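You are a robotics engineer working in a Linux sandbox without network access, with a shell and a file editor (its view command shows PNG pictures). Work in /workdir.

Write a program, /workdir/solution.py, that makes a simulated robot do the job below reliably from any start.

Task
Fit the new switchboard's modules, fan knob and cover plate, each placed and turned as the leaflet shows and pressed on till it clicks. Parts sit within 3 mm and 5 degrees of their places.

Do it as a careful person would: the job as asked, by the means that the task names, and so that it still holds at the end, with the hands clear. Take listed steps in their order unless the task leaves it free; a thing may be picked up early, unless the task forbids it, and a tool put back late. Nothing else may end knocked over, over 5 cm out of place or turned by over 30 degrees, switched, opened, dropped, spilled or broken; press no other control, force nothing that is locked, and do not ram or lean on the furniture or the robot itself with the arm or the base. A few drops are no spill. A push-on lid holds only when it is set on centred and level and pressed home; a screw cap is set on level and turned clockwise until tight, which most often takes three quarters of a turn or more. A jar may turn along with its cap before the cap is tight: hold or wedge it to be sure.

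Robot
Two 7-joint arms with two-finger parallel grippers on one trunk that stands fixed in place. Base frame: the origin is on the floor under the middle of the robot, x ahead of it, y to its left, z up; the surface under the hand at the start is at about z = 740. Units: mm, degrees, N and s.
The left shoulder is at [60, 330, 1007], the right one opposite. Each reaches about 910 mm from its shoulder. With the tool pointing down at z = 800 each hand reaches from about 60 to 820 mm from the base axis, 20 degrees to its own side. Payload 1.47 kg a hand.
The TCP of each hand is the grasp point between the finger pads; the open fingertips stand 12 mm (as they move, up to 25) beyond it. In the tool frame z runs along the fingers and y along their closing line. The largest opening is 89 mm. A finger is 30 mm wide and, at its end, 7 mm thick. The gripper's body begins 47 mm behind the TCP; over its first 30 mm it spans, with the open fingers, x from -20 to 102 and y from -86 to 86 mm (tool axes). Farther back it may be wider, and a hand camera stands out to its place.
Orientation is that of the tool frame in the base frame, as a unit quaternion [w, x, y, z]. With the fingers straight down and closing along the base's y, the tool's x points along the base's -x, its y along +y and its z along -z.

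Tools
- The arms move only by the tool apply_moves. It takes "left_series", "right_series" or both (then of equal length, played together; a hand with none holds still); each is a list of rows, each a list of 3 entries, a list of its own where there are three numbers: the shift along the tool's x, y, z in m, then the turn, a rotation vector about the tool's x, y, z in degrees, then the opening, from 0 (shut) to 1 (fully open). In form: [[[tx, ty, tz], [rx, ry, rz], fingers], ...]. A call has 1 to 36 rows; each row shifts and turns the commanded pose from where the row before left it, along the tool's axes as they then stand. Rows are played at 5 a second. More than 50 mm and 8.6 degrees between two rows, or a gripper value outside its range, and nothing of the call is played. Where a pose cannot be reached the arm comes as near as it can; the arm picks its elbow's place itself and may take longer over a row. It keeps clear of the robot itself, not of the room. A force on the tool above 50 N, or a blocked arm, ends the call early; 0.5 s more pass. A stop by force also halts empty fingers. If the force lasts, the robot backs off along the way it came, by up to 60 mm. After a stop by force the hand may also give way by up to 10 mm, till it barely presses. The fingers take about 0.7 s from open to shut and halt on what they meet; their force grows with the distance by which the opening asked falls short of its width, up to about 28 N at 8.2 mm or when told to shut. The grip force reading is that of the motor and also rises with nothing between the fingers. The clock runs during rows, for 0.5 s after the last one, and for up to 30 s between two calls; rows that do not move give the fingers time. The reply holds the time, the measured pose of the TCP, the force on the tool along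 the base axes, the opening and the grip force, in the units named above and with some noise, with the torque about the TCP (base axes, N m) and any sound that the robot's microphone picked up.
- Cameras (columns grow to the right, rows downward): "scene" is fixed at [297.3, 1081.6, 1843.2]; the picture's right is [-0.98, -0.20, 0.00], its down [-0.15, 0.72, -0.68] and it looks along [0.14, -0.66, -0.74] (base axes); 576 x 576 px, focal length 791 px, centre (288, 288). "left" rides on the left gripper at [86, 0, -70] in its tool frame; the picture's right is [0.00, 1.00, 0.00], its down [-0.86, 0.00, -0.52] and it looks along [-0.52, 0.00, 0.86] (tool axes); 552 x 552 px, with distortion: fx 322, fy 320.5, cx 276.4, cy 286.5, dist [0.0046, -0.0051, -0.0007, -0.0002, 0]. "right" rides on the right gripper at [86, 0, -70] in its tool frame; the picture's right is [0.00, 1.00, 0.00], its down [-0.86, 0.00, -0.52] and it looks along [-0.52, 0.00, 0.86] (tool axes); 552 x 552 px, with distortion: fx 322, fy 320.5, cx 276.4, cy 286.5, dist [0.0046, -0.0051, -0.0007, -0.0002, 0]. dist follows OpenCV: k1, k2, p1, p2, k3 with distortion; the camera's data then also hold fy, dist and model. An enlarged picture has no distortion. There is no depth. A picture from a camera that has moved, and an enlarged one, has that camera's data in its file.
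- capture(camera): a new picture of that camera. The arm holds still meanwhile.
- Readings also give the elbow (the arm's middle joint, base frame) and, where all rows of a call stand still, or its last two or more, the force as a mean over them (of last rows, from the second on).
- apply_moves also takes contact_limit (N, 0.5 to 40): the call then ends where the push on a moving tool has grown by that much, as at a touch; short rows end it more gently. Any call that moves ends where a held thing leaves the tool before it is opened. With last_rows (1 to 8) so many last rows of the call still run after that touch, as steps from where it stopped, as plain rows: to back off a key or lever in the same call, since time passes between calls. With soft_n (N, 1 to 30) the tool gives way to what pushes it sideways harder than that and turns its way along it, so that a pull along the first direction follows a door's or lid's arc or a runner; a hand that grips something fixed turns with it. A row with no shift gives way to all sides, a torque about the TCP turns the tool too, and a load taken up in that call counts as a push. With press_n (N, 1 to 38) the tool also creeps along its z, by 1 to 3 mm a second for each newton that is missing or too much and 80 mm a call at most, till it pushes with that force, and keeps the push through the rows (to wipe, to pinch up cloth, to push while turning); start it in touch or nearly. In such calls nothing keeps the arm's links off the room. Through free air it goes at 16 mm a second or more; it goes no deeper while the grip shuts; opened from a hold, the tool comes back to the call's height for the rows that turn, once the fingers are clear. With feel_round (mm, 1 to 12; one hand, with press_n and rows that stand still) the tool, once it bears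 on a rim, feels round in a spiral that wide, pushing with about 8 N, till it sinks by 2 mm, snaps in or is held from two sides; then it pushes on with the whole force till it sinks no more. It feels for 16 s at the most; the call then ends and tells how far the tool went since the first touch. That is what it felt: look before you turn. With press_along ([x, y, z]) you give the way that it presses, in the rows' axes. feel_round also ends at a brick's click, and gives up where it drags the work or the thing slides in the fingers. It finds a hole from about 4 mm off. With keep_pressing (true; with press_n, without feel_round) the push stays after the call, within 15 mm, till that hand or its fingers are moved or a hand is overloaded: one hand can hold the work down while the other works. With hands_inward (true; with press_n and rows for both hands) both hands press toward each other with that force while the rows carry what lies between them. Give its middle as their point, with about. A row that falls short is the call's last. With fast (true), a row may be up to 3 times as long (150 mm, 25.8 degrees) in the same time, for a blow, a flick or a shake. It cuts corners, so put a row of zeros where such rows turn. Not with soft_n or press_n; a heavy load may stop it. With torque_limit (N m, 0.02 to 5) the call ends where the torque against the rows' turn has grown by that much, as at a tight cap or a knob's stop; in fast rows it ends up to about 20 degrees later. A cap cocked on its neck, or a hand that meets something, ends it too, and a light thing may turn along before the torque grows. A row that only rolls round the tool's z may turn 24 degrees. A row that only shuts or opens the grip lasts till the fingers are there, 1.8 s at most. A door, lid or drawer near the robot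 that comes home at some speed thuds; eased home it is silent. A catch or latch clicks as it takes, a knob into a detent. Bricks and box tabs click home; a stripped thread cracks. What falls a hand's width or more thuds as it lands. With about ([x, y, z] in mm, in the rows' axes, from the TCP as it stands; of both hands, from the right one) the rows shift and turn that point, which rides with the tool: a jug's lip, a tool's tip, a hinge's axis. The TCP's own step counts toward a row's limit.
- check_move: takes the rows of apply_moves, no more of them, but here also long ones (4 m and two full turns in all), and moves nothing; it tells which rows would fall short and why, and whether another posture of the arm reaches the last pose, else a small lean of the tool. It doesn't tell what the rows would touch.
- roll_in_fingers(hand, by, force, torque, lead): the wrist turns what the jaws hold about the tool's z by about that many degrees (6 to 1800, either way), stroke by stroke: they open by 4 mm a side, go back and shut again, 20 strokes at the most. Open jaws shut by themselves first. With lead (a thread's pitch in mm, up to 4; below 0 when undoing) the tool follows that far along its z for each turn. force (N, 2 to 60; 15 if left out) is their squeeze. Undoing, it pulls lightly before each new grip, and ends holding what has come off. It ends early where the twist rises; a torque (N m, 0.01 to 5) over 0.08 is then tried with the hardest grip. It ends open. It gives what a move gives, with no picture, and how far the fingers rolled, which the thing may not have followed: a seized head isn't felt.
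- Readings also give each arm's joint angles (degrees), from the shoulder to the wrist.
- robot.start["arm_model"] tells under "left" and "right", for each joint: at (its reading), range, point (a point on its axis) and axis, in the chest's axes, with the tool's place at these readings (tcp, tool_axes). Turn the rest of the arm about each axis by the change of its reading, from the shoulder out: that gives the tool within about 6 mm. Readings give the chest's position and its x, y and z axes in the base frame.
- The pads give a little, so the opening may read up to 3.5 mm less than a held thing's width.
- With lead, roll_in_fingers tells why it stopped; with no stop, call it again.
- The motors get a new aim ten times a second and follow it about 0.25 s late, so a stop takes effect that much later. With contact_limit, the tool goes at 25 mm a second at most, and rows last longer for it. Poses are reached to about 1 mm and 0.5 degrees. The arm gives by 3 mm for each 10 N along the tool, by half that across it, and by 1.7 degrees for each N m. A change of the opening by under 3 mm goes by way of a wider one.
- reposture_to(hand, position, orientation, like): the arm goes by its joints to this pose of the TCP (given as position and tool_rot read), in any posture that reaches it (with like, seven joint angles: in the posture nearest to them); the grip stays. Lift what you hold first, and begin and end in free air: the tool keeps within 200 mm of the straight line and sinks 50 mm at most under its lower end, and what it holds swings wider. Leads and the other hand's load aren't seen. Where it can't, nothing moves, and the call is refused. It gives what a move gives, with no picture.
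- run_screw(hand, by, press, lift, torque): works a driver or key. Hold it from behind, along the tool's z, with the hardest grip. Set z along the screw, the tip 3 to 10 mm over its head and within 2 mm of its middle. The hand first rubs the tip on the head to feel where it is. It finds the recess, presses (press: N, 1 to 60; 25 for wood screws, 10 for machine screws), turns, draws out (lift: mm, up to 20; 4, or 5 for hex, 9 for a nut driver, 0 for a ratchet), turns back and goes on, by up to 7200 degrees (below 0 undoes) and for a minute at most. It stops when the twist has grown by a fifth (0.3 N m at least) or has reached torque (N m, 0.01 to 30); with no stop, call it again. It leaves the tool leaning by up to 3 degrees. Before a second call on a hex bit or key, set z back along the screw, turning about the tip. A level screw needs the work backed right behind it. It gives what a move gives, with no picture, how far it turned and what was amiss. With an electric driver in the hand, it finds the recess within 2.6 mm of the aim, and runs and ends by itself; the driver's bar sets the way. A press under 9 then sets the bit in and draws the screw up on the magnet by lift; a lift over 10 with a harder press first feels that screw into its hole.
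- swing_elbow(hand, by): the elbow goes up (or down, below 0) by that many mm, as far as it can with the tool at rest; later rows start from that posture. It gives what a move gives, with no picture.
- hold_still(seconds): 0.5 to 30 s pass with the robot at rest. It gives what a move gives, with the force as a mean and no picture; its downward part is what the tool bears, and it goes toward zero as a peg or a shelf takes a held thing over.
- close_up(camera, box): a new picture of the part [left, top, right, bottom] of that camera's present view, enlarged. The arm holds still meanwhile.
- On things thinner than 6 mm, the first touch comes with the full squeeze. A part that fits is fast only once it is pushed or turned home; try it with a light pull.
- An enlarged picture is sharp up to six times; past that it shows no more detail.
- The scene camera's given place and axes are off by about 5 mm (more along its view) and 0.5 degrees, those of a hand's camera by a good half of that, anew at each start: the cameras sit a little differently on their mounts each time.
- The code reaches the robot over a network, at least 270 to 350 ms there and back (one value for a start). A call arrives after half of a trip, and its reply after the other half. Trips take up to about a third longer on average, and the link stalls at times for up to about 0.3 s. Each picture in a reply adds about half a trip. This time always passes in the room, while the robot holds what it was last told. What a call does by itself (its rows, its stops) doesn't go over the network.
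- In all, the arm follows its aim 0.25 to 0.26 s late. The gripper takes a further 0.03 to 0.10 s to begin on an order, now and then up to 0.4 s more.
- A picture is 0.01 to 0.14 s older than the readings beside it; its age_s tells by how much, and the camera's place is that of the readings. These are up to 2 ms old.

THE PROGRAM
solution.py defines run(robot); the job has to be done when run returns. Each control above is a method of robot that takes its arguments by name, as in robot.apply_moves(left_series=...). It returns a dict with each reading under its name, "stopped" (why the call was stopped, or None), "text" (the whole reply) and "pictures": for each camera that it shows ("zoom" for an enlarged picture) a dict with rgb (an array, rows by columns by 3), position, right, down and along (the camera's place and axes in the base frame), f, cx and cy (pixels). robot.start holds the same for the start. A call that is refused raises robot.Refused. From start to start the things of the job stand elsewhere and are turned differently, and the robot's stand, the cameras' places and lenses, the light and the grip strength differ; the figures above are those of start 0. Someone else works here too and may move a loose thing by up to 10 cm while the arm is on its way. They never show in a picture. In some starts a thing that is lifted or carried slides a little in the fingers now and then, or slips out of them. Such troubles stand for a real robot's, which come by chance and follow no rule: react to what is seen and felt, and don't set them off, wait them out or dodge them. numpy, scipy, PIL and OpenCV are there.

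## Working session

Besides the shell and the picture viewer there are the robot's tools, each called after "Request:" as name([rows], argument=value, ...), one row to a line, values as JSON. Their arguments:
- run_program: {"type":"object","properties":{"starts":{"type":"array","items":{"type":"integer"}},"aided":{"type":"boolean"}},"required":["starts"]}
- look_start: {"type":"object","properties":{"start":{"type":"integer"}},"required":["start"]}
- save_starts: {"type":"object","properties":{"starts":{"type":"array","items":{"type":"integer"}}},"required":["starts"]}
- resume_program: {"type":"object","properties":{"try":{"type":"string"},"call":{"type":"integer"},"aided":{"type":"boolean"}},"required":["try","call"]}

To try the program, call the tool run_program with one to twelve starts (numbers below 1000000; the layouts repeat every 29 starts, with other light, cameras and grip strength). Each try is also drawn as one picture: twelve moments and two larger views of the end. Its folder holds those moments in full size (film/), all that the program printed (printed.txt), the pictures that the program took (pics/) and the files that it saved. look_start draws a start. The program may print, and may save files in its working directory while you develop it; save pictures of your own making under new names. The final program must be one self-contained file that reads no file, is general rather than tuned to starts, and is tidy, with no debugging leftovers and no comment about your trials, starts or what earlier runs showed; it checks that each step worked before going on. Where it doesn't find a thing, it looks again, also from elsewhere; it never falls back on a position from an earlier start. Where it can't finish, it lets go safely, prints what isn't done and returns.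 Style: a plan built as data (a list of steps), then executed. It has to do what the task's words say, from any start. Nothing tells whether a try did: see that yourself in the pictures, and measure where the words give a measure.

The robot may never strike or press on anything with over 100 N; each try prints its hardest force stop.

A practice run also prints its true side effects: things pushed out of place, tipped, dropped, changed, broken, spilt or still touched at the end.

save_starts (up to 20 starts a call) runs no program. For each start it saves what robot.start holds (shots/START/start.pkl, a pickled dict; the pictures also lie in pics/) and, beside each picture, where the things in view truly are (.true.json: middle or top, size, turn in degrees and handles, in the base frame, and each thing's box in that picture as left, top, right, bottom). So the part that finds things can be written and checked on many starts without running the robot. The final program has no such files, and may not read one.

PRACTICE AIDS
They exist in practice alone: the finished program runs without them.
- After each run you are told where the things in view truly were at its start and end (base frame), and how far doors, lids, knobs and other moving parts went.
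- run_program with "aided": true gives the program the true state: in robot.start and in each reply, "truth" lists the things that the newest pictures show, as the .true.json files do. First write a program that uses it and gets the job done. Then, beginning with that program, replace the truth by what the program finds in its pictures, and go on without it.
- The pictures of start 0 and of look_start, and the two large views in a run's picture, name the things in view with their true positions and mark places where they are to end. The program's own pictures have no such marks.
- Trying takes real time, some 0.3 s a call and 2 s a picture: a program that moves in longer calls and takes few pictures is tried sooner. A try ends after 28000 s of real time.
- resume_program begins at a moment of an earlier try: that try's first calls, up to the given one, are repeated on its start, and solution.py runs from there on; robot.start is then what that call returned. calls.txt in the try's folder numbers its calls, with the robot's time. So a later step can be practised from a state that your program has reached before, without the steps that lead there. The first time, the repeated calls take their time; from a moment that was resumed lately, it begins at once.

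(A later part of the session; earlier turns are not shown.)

```bash
cd /workdir && for s in 5820 5801 5805 5810; do echo "== $s"; ls runs/040_start$s | tr '\n' ' '; echo; grep -hE "SKEW|TROUBLE|RESULT|Trying|Stopped|fitted|loose" runs/040_start$s/*.txt | grep -v '^\.\.\.' | cut -c1-200 | head -60; done; cat lg
```

```text
== 5820
a002_box.pkl a004_box.pkl a005_box.pkl a006_box.pkl a007_box.pkl a008_box.pkl a009_box.pkl a010_box.pkl a011_box.pkl a012_box.pkl a014_identify.pkl a015_identify.pkl a016_identify.pkl a017_identify.pkl a018_identify.pkl a019_identify.pkl a020_identify.pkl a021_identify.pkl a023_cover.pkl a025_identify.pkl a026_identify.pkl a027_identify.pkl a028_identify.pkl a029_identify.pkl a030_identify.pkl a031_box.pkl a032_identify.pkl a033_box.pkl a034_identify.pkl a035_box.pkl a036_identify.pkl a038_identify.pkl a039_identify.pkl a040_identify.pkl a041_box.pkl a042_identify.pkl a043_identify.pkl a044_box.pkl a045_box.pkl a046_box.pkl a047_identify.pkl a048_box.pkl a049_identify.pkl a050_box.pkl a051_identify.pkl a052_identify.pkl a053_box.pkl a054_identify.pkl a055_box.pkl a056_identify.pkl a057_box.pkl a058_identify.pkl a059_box.pkl a062_cover.pkl a063_box.pkl calls.txt film film.png p001.pkl p002.pkl p003.pkl p004.pkl p005.pkl p006.pkl p007.pkl p008.pkl p009.pkl p010.pkl p011.pkl p012.pkl p013.pkl p014.pkl p015.pkl p016.pkl p017.pkl p018.pkl p019.pkl p020.pkl p021.pkl p022.pkl p023.pkl p024.pkl p025.pkl p026.pkl p027.pkl p028.pkl p029.pkl p030.pkl p031.pkl p032.pkl p033.pkl p034.pkl p035.pkl p036.pkl p037.pkl p038.pkl p039.pkl p040.pkl p041.pkl p042.pkl p043.pkl p044.pkl p045.pkl p046.pkl p047.pkl p048.pkl p049.pkl p050.pkl p051.pkl p052.pkl p053.pkl p054.pkl p055.pkl p056.pkl p057.pkl p058.pkl p059.pkl p060.pkl p061.pkl p062.pkl p063.pkl pics printed.txt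 s0065.pkl s0087.pkl s0108.pkl s0132.pkl s0141.pkl s0154.pkl s0179.pkl s0194.pkl s0230.pkl s0253.pkl s0276.pkl s0289.pkl s0312.pkl s0335.pkl s0355.pkl s0382.pkl solution.py 
All parts are fitted.
== 5801
a002_box.pkl a004_box.pkl a005_box.pkl a006_box.pkl a007_box.pkl a008_box.pkl a009_box.pkl a010_box.pkl a011_box.pkl a012_box.pkl a014_identify.pkl a015_identify.pkl a016_identify.pkl a017_identify.pkl a018_identify.pkl a019_identify.pkl a020_identify.pkl a021_identify.pkl a022_identify.pkl a024_cover.pkl a026_identify.pkl a027_identify.pkl a028_identify.pkl a030_identify.pkl a031_identify.pkl a033_identify.pkl a034_box.pkl a036_identify.pkl a037_identify.pkl a039_identify.pkl a040_identify.pkl a041_box.pkl a043_identify.pkl a044_identify.pkl a046_identify.pkl a047_identify.pkl a048_box.pkl a050_identify.pkl a051_identify.pkl a052_identify.pkl a053_box.pkl a055_identify.pkl a057_identify.pkl a059_identify.pkl a060_identify.pkl a061_identify.pkl a062_identify.pkl a063_box.pkl a065_identify.pkl a066_identify.pkl a067_box.pkl a069_identify.pkl a070_identify.pkl a072_identify.pkl a073_box.pkl a075_identify.pkl a076_identify.pkl a077_identify.pkl a078_identify.pkl a080_identify.pkl a081_box.pkl a083_identify.pkl a084_box.pkl a086_identify.pkl a087_identify.pkl a088_box.pkl a089_box.pkl a090_box.pkl a092_identify.pkl a093_box.pkl a097_cover.pkl a099_cover.pkl a100_cover.pkl a101_box.pkl calls.txt film film.png p001.pkl p002.pkl p003.pkl p004.pkl p005.pkl p006.pkl p007.pkl p008.pkl p009.pkl p010.pkl p011.pkl p012.pkl p013.pkl p014.pkl p015.pkl p016.pkl p017.pkl p018.pkl p019.pkl p020.pkl p021.pkl p022.pkl p023.pkl p024.pkl p025.pkl p026.pkl p027.pkl p028.pkl p029.pkl p030.pkl p031.pkl p032.pkl p033.pkl p034.pkl p035.pkl p036.pkl p037.pkl p038.pkl p039.pkl p040.pkl p041.pkl p042.pkl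 p043.pkl p044.pkl p045.pkl p046.pkl p047.pkl p048.pkl p049.pkl p050.pkl p051.pkl p052.pkl p053.pkl p054.pkl p055.pkl p056.pkl p057.pkl p058.pkl p059.pkl p060.pkl p061.pkl p062.pkl p063.pkl p064.pkl p065.pkl p066.pkl p067.pkl p068.pkl p069.pkl p070.pkl p071.pkl p072.pkl p073.pkl p074.pkl p075.pkl p076.pkl p077.pkl p078.pkl p079.pkl p080.pkl p081.pkl p082.pkl p083.pkl p084.pkl p085.pkl p086.pkl p087.pkl p088.pkl p089.pkl p090.pkl p091.pkl p092.pkl p093.pkl p094.pkl p095.pkl p096.pkl p097.pkl p098.pkl p099.pkl p100.pkl p101.pkl pics printed.txt s0069.pkl s0084.pkl s0108.pkl s0125.pkl s0138.pkl s0161.pkl s0179.pkl s0192.pkl s0215.pkl s0232.pkl s0236.pkl s0249.pkl s0272.pkl s0290.pkl s0299.pkl s0306.pkl s0321.pkl s0325.pkl s0338.pkl s0359.pkl s0376.pkl s0389.pkl s0408.pkl s0423.pkl s0446.pkl s0467.pkl s0490.pkl s0508.pkl s0528.pkl s0546.pkl s0550.pkl s0583.pkl s0598.pkl s0635.pkl s0649.pkl solution.py 
 69  127.7 SKEW rocker 36 depth 1 [ 854.5 -196.4  765. ]
 75  144.1 TROUBLE the rocker has turned in the fingers
 84  159.4 RESULT  | err [-18.   14.    0.1] y-55.0 tilt0
108  210.8 SKEW rocker 12 depth 1 [ 856.  -284.   765.1]
122  233.7 TROUBLE the fingers missed the rocker
125  240.2 RESULT  | err [-30.    4.    0.1] y-48.0 tilt0
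161  314.2 SKEW rocker 36 depth -7 [ 885.8 -288.6  765.3]
176  338.2 TROUBLE the fingers missed the rocker
179  343.8 RESULT  | err [-24.2   3.4   0.3] y-3.6 tilt0
215  419.4 SKEW rocker 12 depth -3 [ 909.6 -292.1  765.2]
223  436.2 TROUBLE the rocker has turned in the fingers
232  448.9 RESULT  | err [-3.   0.   0.1] y-13.0 tilt0
272  528.0 SKEW regulator 24 depth 8 [ 820.3 -388.7  765.4]
281  546.9 TROUBLE the regulator has turned in the fingers
290  560.2 RESULT  | err [-8.   7.   0.1] y-21.0 tilt0
Trying again: there is no way to carry the regulator.
Trying again: the regulator has turned in the fingers.
359  693.3 SKEW socket 36 depth 1 [ 741.5 -239.4  768.7]
367  710.7 TROUBLE the socket has turned in the fingers
376  725.2 RESULT  | err [-3.  11.   0.1] y-15.0 tilt0
408  775.9 SKEW indicator 36 depth -3 [ 592.  -164.1  769. ]
420  791.6 TROUBLE the fingers missed the indicator
423  797.7 RESULT  | err [-27.  -29.1  -0. ] y-30.4 tilt0
446  843.1 SKEW power 24 depth -3 [ 682.1 -108.4  769.1]
464  865.3 TROUBLE the fingers missed the power
467  876.4 RESULT  | err [-19.9 -21.4   0.1] y7.5 tilt0
490  928.3 SKEW blank 36 depth 4 [494.3  12.3 764.7]
496  938.3 TROUBLE the blank has turned in the fingers
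508  965.7 RESULT  | err [0.  0.  0.1] y179.0 tilt0
528 1003.5 SKEW charger 12 depth -7 [ 498.  -160.1  764.6]
534 1016.4 TROUBLE the charger has turned in the fingers
546 1035.3 RESULT  | err [-11.    2.    0.1] y44.0 tilt0
583 1102.7 SKEW knob 24 depth -3 [473.4 -70.8 751.2]
589 1114.3 TROUBLE the knob has turned in the fingers
598 1130.6 RESULT  | err [0.  0.  0.6] y0.0 tilt0
Trying again: the cover slipped from the fingers.
All parts are fitted.
== 5805
a002_box.pkl a004_box.pkl a005_box.pkl a006_box.pkl a007_box.pkl a008_box.pkl a009_box.pkl a010_box.pkl a011_box.pkl a012_box.pkl a014_identify.pkl a015_identify.pkl a016_identify.pkl a017_identify.pkl a018_identify.pkl a019_identify.pkl a021_cover.pkl a023_identify.pkl a024_identify.pkl a025_identify.pkl a026_identify.pkl a027_identify.pkl a028_identify.pkl a030_identify.pkl a032_identify.pkl a033_box.pkl a035_identify.pkl a036_identify.pkl a038_identify.pkl a039_box.pkl a041_identify.pkl a042_box.pkl a044_identify.pkl a045_box.pkl a047_identify.pkl a049_identify.pkl a050_identify.pkl a051_identify.pkl a052_box.pkl a054_identify.pkl a055_box.pkl a057_identify.pkl a058_identify.pkl a059_box.pkl a061_identify.pkl a062_box.pkl a063_box.pkl a064_box.pkl a066_identify.pkl a068_identify.pkl a069_identify.pkl a070_box.pkl a072_identify.pkl a073_identify.pkl a074_box.pkl a076_identify.pkl a078_identify.pkl a079_box.pkl a082_cover.pkl a083_box.pkl calls.txt film film.png p001.pkl p002.pkl p003.pkl p004.pkl p005.pkl p006.pkl p007.pkl p008.pkl p009.pkl p010.pkl p011.pkl p012.pkl p013.pkl p014.pkl p015.pkl p016.pkl p017.pkl p018.pkl p019.pkl p020.pkl p021.pkl p022.pkl p023.pkl p024.pkl p025.pkl p026.pkl p027.pkl p028.pkl p029.pkl p030.pkl p031.pkl p032.pkl p033.pkl p034.pkl p035.pkl p036.pkl p037.pkl p038.pkl p039.pkl p040.pkl p041.pkl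 p042.pkl p043.pkl p044.pkl p045.pkl p046.pkl p047.pkl p048.pkl p049.pkl p050.pkl p051.pkl p052.pkl p053.pkl p054.pkl p055.pkl p056.pkl p057.pkl p058.pkl p059.pkl p060.pkl p061.pkl p062.pkl p063.pkl p064.pkl p065.pkl p066.pkl p067.pkl p068.pkl p069.pkl p070.pkl p071.pkl p072.pkl p073.pkl p074.pkl p075.pkl p076.pkl p077.pkl p078.pkl p079.pkl p080.pkl p081.pkl p082.pkl p083.pkl pics printed.txt s0066.pkl s0081.pkl s0105.pkl s0122.pkl s0147.pkl s0166.pkl s0190.pkl s0208.pkl s0233.pkl s0251.pkl s0269.pkl s0282.pkl s0304.pkl s0322.pkl s0346.pkl s0364.pkl s0370.pkl s0390.pkl s0405.pkl s0442.pkl s0457.pkl s0469.pkl s0489.pkl s0507.pkl s0514.pkl s0535.pkl s0549.pkl s0577.pkl solution.py 
 66  116.5 SKEW rocker 24 depth 4 [ 668.6 -138.9  768.3]
 72  131.5 TROUBLE the rocker has turned in the fingers
 81  149.9 RESULT  | err [-1.  0.  0.] y0.0 tilt0
105  203.7 SKEW rocker 12 depth -7 [ 660. -228.  769.]
119  223.6 TROUBLE the fingers missed the rocker
122  229.4 RESULT  | err [-6. 21.  0.] y-19.0 tilt0
147  280.8 SKEW rocker 36 depth 8 [ 666.8 -248.7  768.9]
156  298.5 TROUBLE the rocker has turned in the fingers
166  311.8 RESULT  | err [0. 0. 0.] y0.0 tilt0
190  360.9 SKEW rocker 24 depth 1 [ 566.1 -382.   764.8]
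199  377.0 TROUBLE the rocker has turned in the fingers
208  390.4 RESULT  | err [0. 0. 0.] y0.0 tilt0
233  440.6 SKEW regulator 12 depth 1 [ 790.8 -188.3  764.5]
242  462.4 TROUBLE the regulator has turned in the fingers
251  476.3 RESULT  | err [-4.  0.  0.] y-8.0 tilt0
Trying again: the fingers met something on the way down to the regulator.
304  575.2 SKEW socket 12 depth -3 [ 676.4 -384.4  764.4]
322  607.2 RESULT  | err [-2. -2.  0.] y-3.0 tilt0
346  654.0 SKEW indicator 12 depth 4 [ 436.7 -265.9  764.4]
352  667.2 TROUBLE the indicator has turned in the fingers
364  689.1 RESULT  | err [0. 1. 0.] y168.0 tilt0
390  733.6 SKEW power 12 depth -3 [468.5 105.6 764.7]
396  745.0 TROUBLE the power has turned in the fingers
405  756.8 RESULT  | err [ 1. -1.  0.] y1.0 tilt0
442  822.9 SKEW blank 36 depth 1 [471.9 -47.4 764.3]
448  834.6 TROUBLE the blank has turned in the fingers
457  849.8 RESULT  | err [-4. 19.  0.] y51.0 tilt0
489  911.3 SKEW charger 36 depth -3 [ 437.7 -199.2  765.4]
497  927.0 TROUBLE the charger has turned in the fingers
507  939.3 RESULT  | err [-16.   4.   0.] y134.0 tilt0
535  991.6 SKEW knob 12 depth -7 [ 454.9 -375.   751.4]
546 1009.7 TROUBLE the fingers missed the knob
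549 1013.7 RESULT  | err [-4.1 -8.   0.9] y19.1 tilt0
All parts are fitted.
== 5810
a002_box.pkl a004_box.pkl a005_box.pkl a006_box.pkl a007_box.pkl a008_box.pkl a009_box.pkl a010_box.pkl a011_box.pkl a012_box.pkl a014_identify.pkl a015_identify.pkl a016_identify.pkl a017_identify.pkl a018_identify.pkl a019_identify.pkl a020_identify.pkl a022_cover.pkl a024_identify.pkl a025_identify.pkl a026_identify.pkl a027_identify.pkl a028_identify.pkl a029_identify.pkl a030_identify.pkl a031_identify.pkl a033_identify.pkl a034_box.pkl a036_identify.pkl a037_identify.pkl a038_identify.pkl a040_identify.pkl a041_box.pkl a043_identify.pkl a044_identify.pkl a046_identify.pkl a047_box.pkl a049_identify.pkl a050_identify.pkl a051_box.pkl a053_identify.pkl a054_box.pkl a056_identify.pkl a057_identify.pkl a058_box.pkl a060_identify.pkl a061_box.pkl a063_identify.pkl a064_box.pkl a066_identify.pkl a068_identify.pkl a069_box.pkl a071_identify.pkl a072_box.pkl a074_identify.pkl a075_box.pkl a078_cover.pkl a079_box.pkl calls.txt film film.png p001.pkl p002.pkl p003.pkl p004.pkl p005.pkl p006.pkl p007.pkl p008.pkl p009.pkl p010.pkl p011.pkl p012.pkl p013.pkl p014.pkl p015.pkl p016.pkl p017.pkl p018.pkl p019.pkl p020.pkl p021.pkl p022.pkl p023.pkl p024.pkl p025.pkl p026.pkl p027.pkl p028.pkl p029.pkl p030.pkl p031.pkl p032.pkl p033.pkl p034.pkl p035.pkl p036.pkl p037.pkl p038.pkl p039.pkl p040.pkl p041.pkl p042.pkl p043.pkl p044.pkl p045.pkl p046.pkl p047.pkl p048.pkl p049.pkl p050.pkl p051.pkl p052.pkl p053.pkl p054.pkl p055.pkl p056.pkl p057.pkl p058.pkl p059.pkl p060.pkl p061.pkl p062.pkl p063.pkl p064.pkl p065.pkl p066.pkl p067.pkl p068.pkl p069.pkl p070.pkl p071.pkl p072.pkl p073.pkl p074.pkl p075.pkl p076.pkl p077.pkl p078.pkl p079.pkl pics printed.txt s0068.pkl s0083.pkl s0103.pkl s0119.pkl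 s0139.pkl s0154.pkl s0174.pkl s0189.pkl s0202.pkl s0227.pkl s0245.pkl s0267.pkl s0285.pkl s0292.pkl s0313.pkl s0328.pkl s0352.pkl s0367.pkl s0390.pkl s0406.pkl s0428.pkl s0448.pkl s0468.pkl s0486.pkl s0511.pkl solution.py 
 68  106.8 SKEW rocker 24 depth 4 [ 797.2 -274.1  765. ]
 74  135.8 TROUBLE the rocker has turned in the fingers
 83  151.1 RESULT  | err [ 0.  -1.   0.1] y0.0 tilt0
103  191.0 SKEW rocker 24 depth -7 [ 828.  -200.   765.1]
116  206.4 TROUBLE the fingers missed the rocker
119  214.3 RESULT  | err [-27.   24.    0.1] y6.0 tilt0
139  252.7 SKEW rocker 12 depth -7 [ 855.8 -224.1  765.7]
151  268.5 TROUBLE the fingers missed the rocker
154  274.5 RESULT  | err [-15.2  16.9   0.7] y-29.1 tilt0
174  316.7 SKEW rocker 36 depth 1 [ 870.9 -241.6  765.7]
180  329.0 TROUBLE the rocker has turned in the fingers
189  342.9 RESULT  | err [0.  0.  0.1] y-1.0 tilt0
227  419.2 SKEW regulator 36 depth 8 [689.2 -90.9 769.1]
245  453.7 RESULT  | err [0.  0.  0.1] y0.0 tilt0
267  496.8 SKEW socket 24 depth 1 [ 651.7 -388.4  765.7]
276  513.5 TROUBLE the socket has turned in the fingers
285  527.3 RESULT  | err [0.  5.  0.1] y-9.0 tilt0
313  578.6 SKEW indicator 12 depth -3 [ 449.9 -241.3  765.2]
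319  591.7 TROUBLE the indicator has turned in the fingers
328  608.2 RESULT  | err [0.  0.  0.1] y-178.0 tilt0
352  656.7 SKEW power 36 depth 8 [483.6  28.3 765.1]
358  668.7 TROUBLE the power has turned in the fingers
367  682.0 RESULT  | err [-1.   0.   0.1] y-1.0 tilt0
390  727.5 SKEW blank 36 depth -7 [ 449.7 -175.7  765.2]
403  747.0 TROUBLE the fingers missed the blank
406  750.9 RESULT  | err [-4.3 25.3  0.2] y176.4 tilt0
428  789.7 SKEW charger 36 depth 8 [ 537.6 -251.9  769.1]
436  808.4 TROUBLE the charger has turned in the fingers
448  832.9 RESULT  | err [-1.   1.   0.1] y178.0 tilt0
468  876.3 SKEW knob 24 depth 1 [494.1 161.3 751.4]
477  895.3 TROUBLE the knob has turned in the fingers
486  907.7 RESULT  | err [0.  0.  0.6] y1.0 tilt0
All parts are fitted.
#!/bin/bash
# lg RUN_startS fromcall tocall
awk -v a=${2:-0} -v b=${3:-99999} '{ if ($1+0>0 && $2 ~ /^[0-9]+\.[0-9]$/) c=$1+0; if (c>=a && c<=b && $0 !~ /^\.\.\.\./) print }' $(ls -d /workdir/runs/$1 2>/dev/null || ls -d /workdir/runs/$1* | head -1)/printed.txt | sed -e 's/  */ /g' -e 's/\[ /[/g' | cut -c1-${4:-200}
```

```bash
cd /workdir && ./lg 040_start5820 0 9999 170 | grep -nE "power|step|STEP" | head -40; ./lg 040_start5820 250 315 170 | head -90
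```

```text
30: 64 111.4 identify p28 [840. -252. 740.] power [838.7 -251.9 740.8] y144.0 t0.0 power w571 sh0.87 sup0.98 | err [0.7 0.1 0.8] y0.0 tilt0
32: 65 111.4 STEP 0 rocker
49: 87 162.5 STEP 1 rocker
66:108 203.4 STEP 2 rocker
84:132 250.9 STEP 3 rocker
114:179 336.0 STEP 4 regulator
150:230 432.9 STEP 5 socket
168:253 476.1 STEP 6 indicator
186:276 523.3 STEP 7 power
187:277 523.3 plan power [838.7 -251.9 740.8] y144.0 t0.0 right w44 pick [836. -250. 783. -36. 35.] place [630. -35. 782. 60. 35.] RELAY d8 [45. 43. -9. 73. -4. 52. 42.]
188:280 527.9 identify p51 [839. -252. 740.] power [838.4 -251.2 740.7] y144.3 t0.0 power w474 sh0.85 sup0.88 | err [0.4 0.8 0.7] y0.3 tilt0
196:293 559.4 plan power [632. -32. 740.] y-120.0 t0.0 left w44 pick [632. -32. 781. -120. -0.] place [693. 83. 815. -2. -0.] seat d8 [-8. -40. -15. 146. -6. 58. -18.]
197:296 564.6 identify p52 [632. -32. 740.] power [632.9 -32.8 740.2] y-119.9 t0.0 power w604 sh0.84 sup0.97 | err [-0.1 0.2 0.2] y0.1 tilt0
206:306 588.2 press power
211:312 599.5 pressed power above -0.2 {'snap': 1}
212:312 599.5 STEP 8 blank
229:335 644.0 STEP 9 charger
246:355 680.0 STEP 10 knob
264:382 729.4 STEP 11 cover
251 470.4 grip 0 gap 0.0 
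252 474.8 SOUND heard: snap
252 474.8 move r stop to [666.4 83.8 822. -1.6 15. ] off [0.2 -0.2 8.9 -0.4 -0. ] F [-0.3 0.6 1.5] gap 0.0 heard: snap 
253 476.1 pressed socket above -0.1 {'snap': 1}
253 476.1 STEP 6 indicator
254 476.1 plan indicator [847.9 -415.6 740.7] y128.5 t0.0 right w44 pick [846. -413. 782. -52. 35.] place [622. 85. 817. -2. 35.] seat d8 [42. 51. -9. 60. -2. 58. 40.]
257 480.4 identify p49 [848. -416. 740.] indicator [847.4 -415.1 740.9] y128.5 t0.0 indicator w306 sh0.83 sup0.85 | err [0.4 0.9 0.9] y0.5 tilt0
258 485.5 move r ok to [845.5 -412.6 782.6 -51.5 35. ] off [1. 0.2 -0.9 0.2 -0.1] F [0.2 -0.3 -0.4] gap 59.0 
259 487.4 grip 0 gap 44.3 
264 498.5 box p50 [682.9 117.7 794.5] y-1.7 t0.1 sup0.97 | err [-0.1 -0.3 0.5] y0.3 tilt0
264 498.5 inhand | err [-0.1 0.5 0.9] y-0.8 tilt0
265 502.2 move r ok to [623.2 85. 843.2 -1.7 35. ] off [-0.2 1.2 1.6 -0.1 0.2] F [-0.3 -0.2 0.3] gap 44.3 
266 503.4 settled [-0.2 -0.1 0.4]
267 506.1 move r ok to [623.2 85. 826.2 -1.7 35. ] off [-0.6 -0.1 3.2 0.3 0.3] F [2.6 0. 2. ] gap 44.3 
268 507.5 grip 51 gap 50.3 
269 509.2 press indicator
272 513.0 grip 0 gap 0.3 
273 516.8 move r stop to [632.8 84.7 824.3 -1.7 15. ] off [-0.6 -0.7 13.4 -0.2 -0.3] F [-0.6 0.4 0.5] gap 0.3 
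274 519.1 move r stop to [632.8 84.7 819.3 -1.7 15. ] off [-0.4 -0.4 18.1 -0.2 -0.3] F [0.1 -0.1 1. ] gap 0.3 
275 522.0 SOUND heard: snap
275 522.0 move r stop to [632.8 84.7 816.3 -1.7 15. ] off [-1.2 -1. 16.8 0.3 0.5] F [0.2 -0.1 1.5] gap 0.3 heard: snap 
276 523.3 pressed indicator above -0.2 {'snap': 1}
276 523.3 STEP 7 power
277 523.3 plan power [838.7 -251.9 740.8] y144.0 t0.0 right w44 pick [836. -250. 783. -36. 35.] place [630. -35. 782. 60. 35.] RELAY d8 [45. 43. -9. 73. -4. 52. 42.]
280 527.9 identify p51 [839. -252. 740.] power [838.4 -251.2 740.7] y144.3 t0.0 power w474 sh0.85 sup0.88 | err [0.4 0.8 0.7] y0.3 tilt0
281 532.5 move r ok to [835.8 -249.4 782.4 -35.7 35. ] off [0.1 -0.4 -1.8 0.1 0. ] F [0.1 0.2 -0.2] gap 59.4 
282 534.5 grip 0 gap 44.2 
286 545.9 move r ok to [630.6 -34.4 796.4 60. 35. ] off [0.2 -0. 1.7 -0.2 0.2] F [0.4 -0.4 -0.7] gap 44.2 
287 548.6 move r ok to [630.6 -34.4 778.4 60. 35. ] off [0.5 -1.3 2.8 -0.1 0.3] F [0.6 0.3 1.7] gap 44.2 
288 549.8 grip 51 gap 50.6 
291 555.2 wound right [-142. 60. 135. 142. -41. 74. 12.]
292 559.4 unwound right [-7. -39. -16. 145. -6. 59. -19.]
293 559.4 plan power [632. -32. 740.] y-120.0 t0.0 left w44 pick [632. -32. 781. -120. -0.] place [693. 83. 815. -2. -0.] seat d8 [-8. -40. -15. 146. -6. 58. -18.]
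296 564.6 identify p52 [632. -32. 740.] power [632.9 -32.8 740.2] y-119.9 t0.0 power w604 sh0.84 sup0.97 | err [-0.1 0.2 0.2] y0.1 tilt0
297 569.5 move l ok to [632.9 -32.8 780.7 -119.9 0. ] off [-0.2 -0.5 -1.2 -0.1 -0.1] F [-0.3 -0.3 1.3] gap 60.1 
298 571.2 grip 0 gap 44.5 
302 578.4 box p53 [683.1 117.9 794.4] y-1.7 t0.3 sup0.87 | err [0.1 -0.2 0.4] y0.3 tilt0
302 578.4 inhand | err [-0.3 0.1 -0.1] y-0.5 tilt0
303 582.5 move l ok to [694.2 83.1 841.1 -1.7 -0. ] off [-0. 0.2 0.5 0.1 0.3] F [0.2 1.3 -1.3] gap 44.5 
303 582.5 settled [-0. 0.2 0.5]
304 585.1 move l ok to [694.2 83.1 824.1 -1.7 -0. ] off [-0.7 -0.6 2.6 0.2 -0.3] F [-1.2 0.2 2.4] gap 44.5 
305 586.4 grip 51 gap 50.4 
306 588.2 press power
309 591.5 grip 0 gap 0.0 
310 595.6 move l stop to [693.4 83.1 821.3 -1.7 0. ] off [1.3 -0.7 13.4 0.1 0. ] F [0.3 -0.5 2. ] gap 0.0 
311 598.3 SOUND heard: snap
311 598.3 move l stop to [693.4 83.1 816.3 -1.7 0. ] off [1.4 -0. 13.8 -0.3 -0.1] F [-0.2 0.7 0.5] gap 0.0 heard: snap 
312 599.5 pressed power above -0.2 {'snap': 1}
312 599.5 STEP 8 blank
315 604.1 plan blank [721. -426.6 739.9] y154.6 t0.0 right w44 pick [718. -425. 782. -25. 35.] place [735. 82. 816. -2. 35.] seat d8 [-7. -39. -16. 145. -6. 59. -19.]
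```

```bash
cd /workdir && ls -d runs/*5820* && cat runs/03?_start5820/printed.txt | grep -v '^\.\.\.' | head -30; cat hooks.py
```

```text
runs/039_start5820
runs/040_start5820
Trying again: there is no way to carry the power.
Trying again: there is no way to carry the power.
Trying again: there is no way to carry the power.
Trying again: there is no way to carry the power.
Trying again: there is no way to carry the power.
Trying again: there is no way to carry the power.
Trying again: there is no way to carry the power.
Trying again: there is no way to carry the power.
Trying again: there is no way to carry the power.
Trying again: there is no way to carry the power.
Trying again: there is no way to carry the power.
Trying again: there is no way to carry the power.
Trying again: there is no way to carry the power.
Trying again: there is no way to carry the power.
Trying again: there is no way to carry the power.
Trying again: there is no way to carry the power.
Trying again: there is no way to carry the power.
Stopped: the power could not be fitted.
Not fitted: power, blank, charger, knob, cover.


# ======== dev hooks
import pickle,time,traceback
np.set_printoptions(suppress=True,precision=1,linewidth=200)
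_S=dict(n=0,t=0,calls=0,truth=None,depth=0,pics=0)
def sounds(reply): return " ".join(line for line in reply["text"].splitlines() if line.startswith("heard"))
def _log(*a): print('%3d %6.1f'%(_S['calls'],_S['t']),*a,flush=True)
def _pp(M): return None if M is None else '%s y%.1f t%.1f'%(M[:3,3].round(1),yaw_of(M),math.degrees(math.acos(min(1,M[2,2]))))
def _wrap(owner,name,after=None,before=None):
    f=owner[name] if isinstance(owner,dict) else getattr(owner,name)
    def g(*a,**k):
        if before: before(*a,**k)
        r=f(*a,**k)
        if after: after(r,*a,**k)
        return r
    if isinstance(owner,dict): owner[name]=g
    else: setattr(owner,name,g)
def _pic(r,h,d):
    _S['pics']+=1; r.n=_S['pics']
    dd=dict(d); dd['rgb']=cv2.imencode('.jpg',d['rgb'],[1,97,cv2.IMWRITE_JPEG_SAMPLING_FACTOR,cv2.IMWRITE_JPEG_SAMPLING_FACTOR_444])[1]
    pickle.dump(dict(data=dd,hand=r.hand_pose,measured=h.measured,t=h.reply['t'],mount=h.mount,tint=np.ones(3) if h.tint is None else h.tint,gap=h.gap,side=h.side,truth=_S['truth'],call=_S['calls']),open('p%03d.pkl'%r.n,'wb'))
_wrap(Hand,'picture',_pic)
def _tr(kind,M):
    T=[t for t in _S['truth'] or [] if kind in t['name'] and 'tray' not in t['name']]
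    if not T or M is None: return ''
    t=min(T,key=lambda t:np.linalg.norm(t['centre']-M[:3,3])); c=carry(M,(0,0,t['size'][2]/2 if kind!='grid' else -27))
    return ' | err %s y%.1f tilt%s'%((c-t['centre']).round(1),wrap(yaw_of(M)-t['yaw']),t['tilt'])
def _keep(name,pic,**k): pickle.dump(k,open('a%03d_%s.pkl'%(pic.n,name),'wb'))
G=globals()
def _id(r,p,spot,within,*a,**k):
    _keep('identify',p,spot=spot,within=within,result=r and (r.kind,r.pose)); w,sh,f,kd=identify_.last[0] if hasattr(identify_,'last') else identify.last[0]
    _log('  identify p%d'%p.n,spot.round(),r and r.kind,_pp(f.pose),'%s w%d sh%.2f sup%.2f'%(kd,w,sh,f.support),_tr(kd,f.pose))
identify_=identify
_wrap(G,'identify',_id)
_wrap(G,'fit_cover',lambda r,p,at:(_keep('cover',p,at=at),_log('  cover p%d'%p.n,_pp(r and r.pose),_tr('cover',r and r.pose))))
_wrap(G,'fit_box',lambda r,p,done,at,*a,**k:(_keep('box',p,at=at,done=len(done),result=r.pose,hidden=[(s.corners) for s in k.get('hidden_by',())]),_log('  box p%d'%p.n,_pp(r.pose),'sup%.2f'%r.support,_tr('grid',r.pose))))
_wrap(G,'find_leaflet',lambda r,p,t:_log('  leaflet p%d'%p.n,_pp(r)))
_wrap(G,'calibrate',lambda r,h,v:_log('  cal',h.side,h.mount.round(2).tolist(),_pp(r)))
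_wrap(Job,'check_box',lambda r,j,h:j.grip and _log('  inhand',_tr(j.grip.kind,h.measured@j.grip.held)))
_wrap(Hand,'settle',lambda r,h:_log('   settled',h.measured[:3,3]-h.aim[:3]))
def _ex(r,P,g):
    w,sh,f,kd=examine.last[0]; _log('  examine',[p.n for p in P],r and r.kind,_pp(f.pose),'%s w%d sh%.2f sup%.2f'%(kd,w,sh,f.support),_tr(kd,f.pose))
_wrap(G,'examine',_ex)
_wrap(G,'find_in_mouth',lambda r,P,s,b:_log('  in mouth',[p.n for p in P],r and _pp(inverse(b.seats(s)[0])@r.pose),r and _tr(r.kind,r.pose)))
_wrap(Job,'look_for',before=lambda j,t:_log('  LOOK FOR',t.kind,t.middle))
_wrap(Job,'press_home',before=lambda j,s,t:_log('  press',s.kind))
def _state(j,*s):
    b=j.bench; pickle.dump(dict(box=b.box,leaflet=b.leaflet,table=b.table,things=[(t.kind,t.pose) for t in b.things],trays=b.trays,done=len(b.done),edge=b.edge,maps=cv2.imencode('.png',b.wood+2*b.blue)[1],aims={k:h.aim for k,h in j.hands.items()}),open('s%04d.pkl'%_S['calls'],'wb'))
_wrap(Job,'choose',before=_state)
_wrap(Job,'carry_out',before=lambda j,s:_log('STEP',len(j.bench.done),s.kind))
_wrap(Job,'choose',lambda r,j,*s:_log(' plan',r[0].kind,_pp(r[0].pose),r[1].hand.side,'w%d'%r[1].width,'pick',r[1].aim_for(r[0].pose).round(),'place',r[1].aim_for(r[2]).round(),'seat' if r[3] else 'RELAY','d%.0f'%(fingertip(r[1].width)-carry(r[1].held,(0,0,KINDS[r[1].kind].waist))[2]),np.round(r[1].hand.reply[r[1].hand.side+'_joint angles'])))
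_wrap(Hand,'unwind',lambda r,h:_log('   unwound',h.side,np.round(h.reply[h.side+'_joint angles'])),lambda h:_log('   wound',h.side,np.round(h.reply[h.side+'_joint angles'])))
def _mv(r,h,*w,**k):
    if k.get('touch') or not r:
        _log('   move',h.side[0],'ok' if r else 'SHORT' if not h.reply['stopped'] else 'stop','to',np.array(w[-1]),'off',h.aim_of(h.measured,w[-1][3])-w[-1],'F',np.array(h.reply[h.side+'_contact_force']),'gap',h.gap,sounds(h.reply),
             '' if r or k.get('touch') else [l for l in h.reply['text'].splitlines() if 'short' in l or 'stop' in l]+[h.reply[h.side+'_joint angles']])
_wrap(Hand,'move',_mv)
_wrap(Hand,'open_to',lambda r,h,o:_log('   grip',round(o),'gap',h.gap,sounds(h.reply)))
_wrap(Hand,'can_follow',lambda r,h,w:r or _log('   cannot',h.side,np.array(w[-1]),_S.get('check','')[:260].replace('\n',' ')))
_wrap(G,'route',lambda r,h,a,b,*x:r or _log('   noroute',h.side,a,b))
_run=run
def _instrument(robot):
    for name in ('apply_moves','capture','close_up','check_move','reposture_to','swing_elbow','hold_still'):
        def after(r,*a,_n=name,**k):
            _S['calls']+=1; _S['t']=r.get('t',_S['t'])
            if r.get('truth'): _S['truth']=r['truth']
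            if _n=='check_move': _S['check']=r['text'][r['text'].find('short'):]
            if sounds(r): _log('   SOUND',sounds(r))
        _wrap(robot,name,after)
def run(robot):
    _instrument(robot); t0=time.time()
    try: _run(robot)
    except Exception: traceback.print_exc(file=__import__('sys').stdout)
    print(('.'*999+'\n')*3,end=''); print('real %.0f s, cpu %.0f s, %d pictures'%(time.time()-t0,time.process_time(),_S['pics']))
_wrap(Hand,'feel_round',lambda r,h,w,f:_log('   FEEL',h.measured[:3,3],[l for l in h.reply['text'].splitlines() if not l.startswith(('left','right','chest','t:','truth'))][:4]))
_wrap(Job,'press',lambda r,j,s,t,f:_log('   pressed',s.kind,'above %.1f'%r,dict(j.sounds)))
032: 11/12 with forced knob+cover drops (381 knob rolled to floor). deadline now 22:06
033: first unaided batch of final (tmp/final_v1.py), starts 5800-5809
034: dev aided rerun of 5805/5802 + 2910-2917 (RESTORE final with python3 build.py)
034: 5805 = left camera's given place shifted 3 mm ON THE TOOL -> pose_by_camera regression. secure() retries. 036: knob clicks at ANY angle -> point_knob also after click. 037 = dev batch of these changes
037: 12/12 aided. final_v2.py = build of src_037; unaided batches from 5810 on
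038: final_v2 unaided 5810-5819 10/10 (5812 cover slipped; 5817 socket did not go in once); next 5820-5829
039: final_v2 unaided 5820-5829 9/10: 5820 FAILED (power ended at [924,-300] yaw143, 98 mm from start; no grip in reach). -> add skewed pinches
```

```bash
cd /workdir && sed -n 62,232p src/h_job.py
```

```text
            raise Trouble(f"the {hand.side} hand finds no way aside")

    def stand_back(self, strain=0):
        """Parks the hands whose arms are strained by at least this much."""
        for hand in self.hands.values():
            if hand.strain >= strain:
                with contextlib.suppress(Trouble, self.robot.Refused):
                    self.park(hand)

    def rise(self, hand, by):
        """Straight up, as far as the arm reaches."""
        heights = [height for height in np.linspace(by, 0, 6)[:-1] if hand.spare_reach(raised(hand.aim, height)) > 2]
        if heights:
            hand.move(raised(hand.aim, heights[0]))

    def view(self, hand, point, distance):
        if self.grip is None:
            hand.opening = FULL_OPENING
        return any(self.travel(hand, aim)
                   for aim in viewpoints(hand, point, distance, self.bench.obstacles(without=self.load)))

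    def views_of(self, hand, point, radius):
        """Enlarged pictures of a point, from directions as different as they can be."""
        hand.opening = FULL_OPENING
        options, taken = list(viewpoints(hand, point, 230, self.bench.obstacles(), range(-75, 76, 25), (5, 20, 35, 50))), []
        while options:
            novelty = [min([apart(tool_pose(aim), other)[1] for other in taken] or [abs(hand.twist(aim))])
                       for aim in options]
            if self.travel(hand, options.pop(int(np.argmax(novelty)))):
                taken.append(hand.measured)
                yield hand.look_at(point, radius)

    def pictures_of(self, point, radius):
        """Three pictures of a point from different sides, without the known loose things."""
        self.stand_back(strain=85)
        views = (self.views_of(hand, point, radius) for hand in self.nearest_hands(point))
        pictures = list(itertools.islice(itertools.chain.from_iterable(views), 3))
        for picture, thing in itertools.product(pictures, self.bench.things):
            picture.blank_out(placed(KINDS[thing.kind].bulk, thing.pose), margin=0)
        return pictures

    def nearest_hands(self, point):
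        return sorted(self.hands.values(), key=lambda hand: np.linalg.norm(hand.shoulder - point))

    # ---- looking

    def get_ready(self):
        """Finds the box and the leaflet, calibrates both cameras on the box, and finds the parts."""
        bench = self.bench
        bench.box = None
        for side, point in SURVEY:
            hand = self.hands[side]
            if (bench.box is None or bench.leaflet is None) and self.view(hand, np.r_[point, bench.table], 420):
                picture = hand.look()
                if bench.leaflet is None:
                    bench.leaflet = find_leaflet(picture, bench.table)
                if bench.box is None:
                    self.find_box(hand, picture, np.r_[620, 60, bench.table + BOX_HEIGHT], 300, range(0, 180, 8))
        if bench.box is None:
            raise Trouble("the box is nowhere to be seen")
        self.find_box_again(self.hands["left"])   # only a view of the whole box tells which side is its TOP
        for hand in self.hands.values():
            self.calibrate(hand)
        self.survey(SURVEY[:3], lambda: False)
        self.survey(SURVEY[3:], lambda: not bench.missing())
        self.look_closer(bench.box[:3, 3])
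        return True

    def find_box(self, hand, picture, near, within, yaws):
        bench = self.bench
        guess = spot_box(picture, bench.done, near, within, yaws)
        if guess is not None:
            fit = fit_box(hand.look_at(guess[:3, 3], 150), bench.done, guess, 10, (0, 180), 8, self.load_solids(picture))
            if fit.support > 0.6:
                bench.box = levelled(fit.pose)
                return True
        return False

    def find_box_again(self, hand):
        near, yaws = self.bench.box[:3, 3], yaw_of(self.bench.box) + span(48, 8)
        for offset in ((0, 0, 0), (-80, 60, 0), (40, -80, 0)):
            if self.view(hand, near + offset, 340) and self.find_box(hand, hand.look(), near, 140, yaws):
                return
        if self.grip is not None:   # the load may hide it
            self.free_hand()
            self.find_box_again(hand)
        raise Trouble("the box is not where it was")

    def check_box(self, hand):
        """Takes the box's exact pose from where the hand is. False if the box or the hand has gone elsewhere."""
        picture, before = hand.look(), self.bench.box
        fit = fit_box(picture, self.bench.done, before, 6, hidden_by=self.load_solids(picture))
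        if fit.support < 0.65 or apart(fit.pose, before)[0] > 8:
            self.find_box_again(hand)
            return False
        self.bench.box = levelled(fit.pose)
        return True

    def load_solids(self, picture):
        return [] if self.grip is None else placed(KINDS[self.grip.kind].bulk, picture.hand_pose @ self.grip.held)

    def calibrate(self, hand):
        bench = self.bench
        for _ in range(3):
            views = []
            for picture in itertools.islice(self.views_of(hand, bench.box[:3, 3], 115), 4):
                fit = fit_box(picture, bench.done, bench.box, 8, depth=8)
                if fit.support < 0.8:
                    break
                views.append((picture, fit.pose))
            if len(views) >= 3:
                bench.box = calibrate(hand, views)
                if hand is self.hands["left"]:
                    bench.table = bench.box[2, 3] - BOX_HEIGHT
                return
            self.find_box_again(hand)
        raise Trouble(f"the {hand.side} camera could not be calibrated")

    def survey(self, views, enough):
        for side, point in views:
            if enough():
                return
            if self.view(self.hands[side], np.r_[point, self.bench.table], 420):
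                self.look_over(self.hands[side])

    def look_over(self, hand):
        """Brings what is known of the loose things in view up to date."""
        bench, picture = self.bench, hand.look()
        bench.map_ground(picture)
        bench.things = [thing for thing in bench.things if still_there(picture, thing)]
        for height in (bench.table + TRAY_RIM, bench.box[2, 3] + 10):
            if "cover" in bench.missing():
                guess = spot_cover(picture, picture.onto_plane(carry(picture.pose, (0, -20, 100)), height), 320)
                cover = None if guess is None else fit_cover(hand.look_at(guess[:3, 3], 160), guess)
                bench.things += [cover] if cover else []
        passed_over = []
        while len(passed_over) < 16 and (spot := odd_spot(picture, bench, passed_over)) is not None:
            passed_over.append(spot)
            thing = identify(hand.look_at(spot + (0, 0, 20), 62), spot, 18)
            if thing:
                bench.add(thing)
            else:
                self.doubts.append(spot)

    def look_closer(self, near):
        """Looks from several sides for missing parts: where something unknown was seen, and then on the box."""
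        bench, spots, self.doubts = self.bench, sorted(self.doubts, key=lambda spot: np.linalg.norm(spot - near)), []
        while spots and (kinds := [kind for kind in bench.missing() if kind in PARTS]):
            spot = spots[0]
            spots = [other for other in spots if np.linalg.norm(other - spot) > 15]
            pictures = self.pictures_of(spot + (0, 0, 15), 75)
            floors = (bench.table, bench.table + BASE_HEIGHT) if abs(bench.off_base(spot)) < 20 else (spot[2],)
            guesses = (guess for z in floors for guess in likeliest(pictures, kinds, ANY_WAY, [np.r_[spot[:2], z]], 22, 16))
            if pictures and (thing := examine(pictures, list(guesses))):
                bench.add(thing)
        step = PLAN[len(bench.done)]
        radius = 130 if step.kind in PARTS else 180
        if step.kind in bench.missing() and (pictures := self.pictures_of(bench.box[:3, 3], radius)):
            if thing := find_in_mouth(pictures, step, bench) or find_on_box(pictures, step.kind, bench):
                bench.add(thing)

    def look_for(self, thing):
        """Looks round the place where a thing went missing."""
        bench = self.bench
        bench.things = [other for other in bench.things if other is not thing]
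        for hand in self.nearest_hands(thing.middle):
            if bench.on_box(thing.middle) and thing.kind != "cover" and self.view(hand, bench.box[:3, 3], 340):
                self.check_box(hand)
            if self.view(hand, np.r_[thing.middle[:2], bench.table], 380):
                self.look_over(hand)
                break
```

```bash
cd /workdir && cat tmp/r1.py; cat dev.py | head -40; sed -n 1,75p src/d_hand.py
```

```text
from dev import *
class R: start=load('shots/20/start.pkl')
h=Hand(R,'right',Counter())
b=Bench(); b.box=pose((683,118,794),-2); b.leaflet=pose((900,400,740),-90); b.table=740
for kind in ('power','socket','knob'):
  print(kind)
  for r in range(820,921,10):
    row=''
    for yaw in range(0,91,9):
        t=Thing(kind,pose((60+r,-330,740),yaw),astray=True); b.things=[t]
        row+='%3d'%min(99,len(list(grips([h],t,b.obstacles()))))
    print(r,row)
    if not row.replace('0','').strip(): break
import glob,pickle,json,sys
exec(''.join(open(f).read() for f in sorted(glob.glob('/workdir/src/*.py'))).replace('    return Thing(kind, fit.pose) if fit.support > 0.6 and (sh','    identify.last = sorted(judged, key=lambda entry: -entry[0])\n    return Thing(kind, fit.pose) if fit.support > 0.6 and (sh').replace('    return Thing(kind, fit.pose, astray=True)','    examine.last = sorted(judged, key=lambda entry: -entry[0])\n    return Thing(kind, fit.pose, astray=True)'))
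from mont import mont
np.set_printoptions(suppress=True,precision=2,linewidth=170)
def load(f): return pickle.load(open(f,'rb'))
def hand_pose_of(d):
    M=np.eye(4); M[:3,:3]=Rotation.from_matrix(np.stack([d['right'],d['down'],d['along']],1)).as_matrix(); M[:3,3]=d['position']; return M@inverse(CAMERA_ON_TOOL)
def overlay(pic,shape,at,im=None,col=(0,255,0),k=1,hidden_by=()):
    if im is None: im=cv2.resize(pic.data['rgb'][:,:,::-1],None,fx=k,fy=k,interpolation=cv2.INTER_CUBIC).copy()
    e=outline(pic,shape,at,1.0,hidden_by)
    for p in pic.project(e.points): cv2.circle(im,tuple(((p*k-.5)*16).astype(int)),16,col,-1,shift=4)
    return im
import time
def pic_of(d,mount=np.zeros(6),tint=np.ones(3),gap=88.7): return Picture(d['data'],d['hand'],mount,tint,placed(finger_solids(gap)+[PALM],d['hand']))
def sets(): return [(f.split('/')[1][9:],load(f)) for f in sorted(glob.glob('runs/01[56]_*/data.pkl'))]
def truth(D,n): return [t for t in D['truth'] if n in t['name']]
def looks_img(p):
    L=p.looks; im=L[...,0:1]*np.array([255,255,255])+L[...,1:2]*np.array([90,90,90])+L[...,2:3]*np.array([0,0,255])+L[...,3:4]*np.array([0,220,220])+p.ground[...,1:]*np.array([120,0,0])+p.ground[...,:1]*np.array([0,25,60])
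    im=im*p.clear[...,None]+(1-p.clear[...,None])*np.array([0,70,0]); return np.clip(im,0,255).astype(np.uint8)
def rp(run,n):
    f=rdir(run)+'/p%03d.pkl'%n; d=load(f); d['data']['rgb']=cv2.imdecode(d['data']['rgb'],1)
    p=pic_of(d,d['mount'],d['tint'],d['gap']); p.truth=d['truth']; p.gap=d['gap']; p.side=d['side']; return p
def ra(run,n,name): return load(rdir(run)+'/a%03d_%s.pkl'%(n,name))
def rdir(run): return (glob.glob('runs/'+run) or sorted(glob.glob('runs/'+run+'*')))[0]
def calls(run,name): return [int(f.split('/')[-1][1:4]) for f in sorted(glob.glob(rdir(run)+'/a*_%s.pkl'%name))]
def runs(*pre): return [d.split('/')[1] for p in pre for d in sorted(glob.glob('runs/%s*'%p))]
def bgr(p): return p.data['rgb'][:,:,::-1].copy()
def sheet(ims,cols,size=400,out='tmp/o.png'):
    ims=[cv2.resize(i,(size,size),interpolation=cv2.INTER_AREA) for i in ims]
    while len(ims)%cols: ims.append(ims[0]*0)
    cv2.imwrite(out,np.vstack([np.hstack(ims[i:i+cols]) for i in range(0,len(ims),cols)]))
# ---------------------------------------------------------------- a hand
# An aim is (x, y, z, heading, lean): the camera's side of the hand faces the heading, and the fingers
# lean toward it about their closing line.

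FULL_OPENING, ARM_LENGTH, WRIST_BACK, WRIST_ASIDE = 88.7, 648.8, 247.0, 76.0
PALM = block(64, 124, -70, -46)
EASY_POSTURE = [0, -30, 0, 135, 0, 60, 0]


def tool_pose(aim):
    return pose(aim[:3], aim[3], -aim[4], 180)


def raised(aim, by):
    return np.array(aim, float) + (0, 0, by, 0, 0)


def fingertip(gap):
    """How far the fingertips stand beyond the TCP; they swing on links 55 mm long."""
    return math.sqrt(55 ** 2 - (35.5 - (FULL_OPENING - gap) / 2) ** 2) - 29.85


def finger_solids(gap):
    tip = fingertip(gap)
    return [block(31, thickness, tip - start - 30, tip - start, "dark", y=side * (gap + thickness) / 2)
            for side in (-1, 1) for start, thickness in ((0, 8), (22, 18), (50, 42))]


def between(start, end, step, turn):
    """The aims on the straight way from start to end, without start."""
    change = np.asarray(end, float) - start
    count = max(1, math.ceil(np.linalg.norm(change[:3]) / step), math.ceil(np.linalg.norm(change[3:]) / turn))
    return [start + change * (n + 1) / count for n in range(count)]


class Hand:
    def __init__(self, robot, side, heard):
        """heard counts the sounds."""
        self.robot, self.side, self.heard, self.reply = robot, side, heard, robot.start
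        model = robot.start["arm_model"][side]
        self.shoulder = np.add(model["point"][0], robot.start["chest position"])
        self.opening = min(self.gap, FULL_OPENING)
        self.mount, self.tint, self.camera_offsets = np.zeros(6), None, {}
        self.pose_by_camera(robot.start["pictures"][side])
        self.commanded, self.parked = self.measured, False
        wound = -model["at"][6] * np.dot(model["axis"][6], np.array(model["tool_axes"])[2])
        self.aim = self.aim_of(self.commanded, self.bearing(self.commanded[:3, 3]) + wound)

    @property
    def gap(self):
        return self.reply[self.side + "_finger_gap"]

    @property
    def measured(self):
        w, x, y, z = self.reply[self.side + "_tool_rot"]
        matrix = pose(self.reply[self.side + "_position"])
        matrix[:3, :3] = Rotation.from_quat([x, y, z, w]).as_matrix()
        return matrix

    @property
    def strain(self):
        """How far the joints that roll stand from where the arm moves most freely."""
        return abs(np.subtract(self.reply[self.side + "_joint angles"], EASY_POSTURE)[[0, 2, 4]]).max()

    @staticmethod
    def aim_of(matrix, near_heading):
        heading = math.degrees(math.atan2(matrix[0, 1], -matrix[1, 1]))
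        lean = math.degrees(math.atan2(matrix[2, 0], -matrix[2, 2]))
        return np.r_[matrix[:3, 3], near_heading + wrap(heading - near_heading), lean]

    def bearing(self, point):
        return math.degrees(math.atan2(point[1] - self.shoulder[1], point[0] - self.shoulder[0]))

    def twist(self, aim):
        """How far the wrist is turned from the middle of its range."""
```

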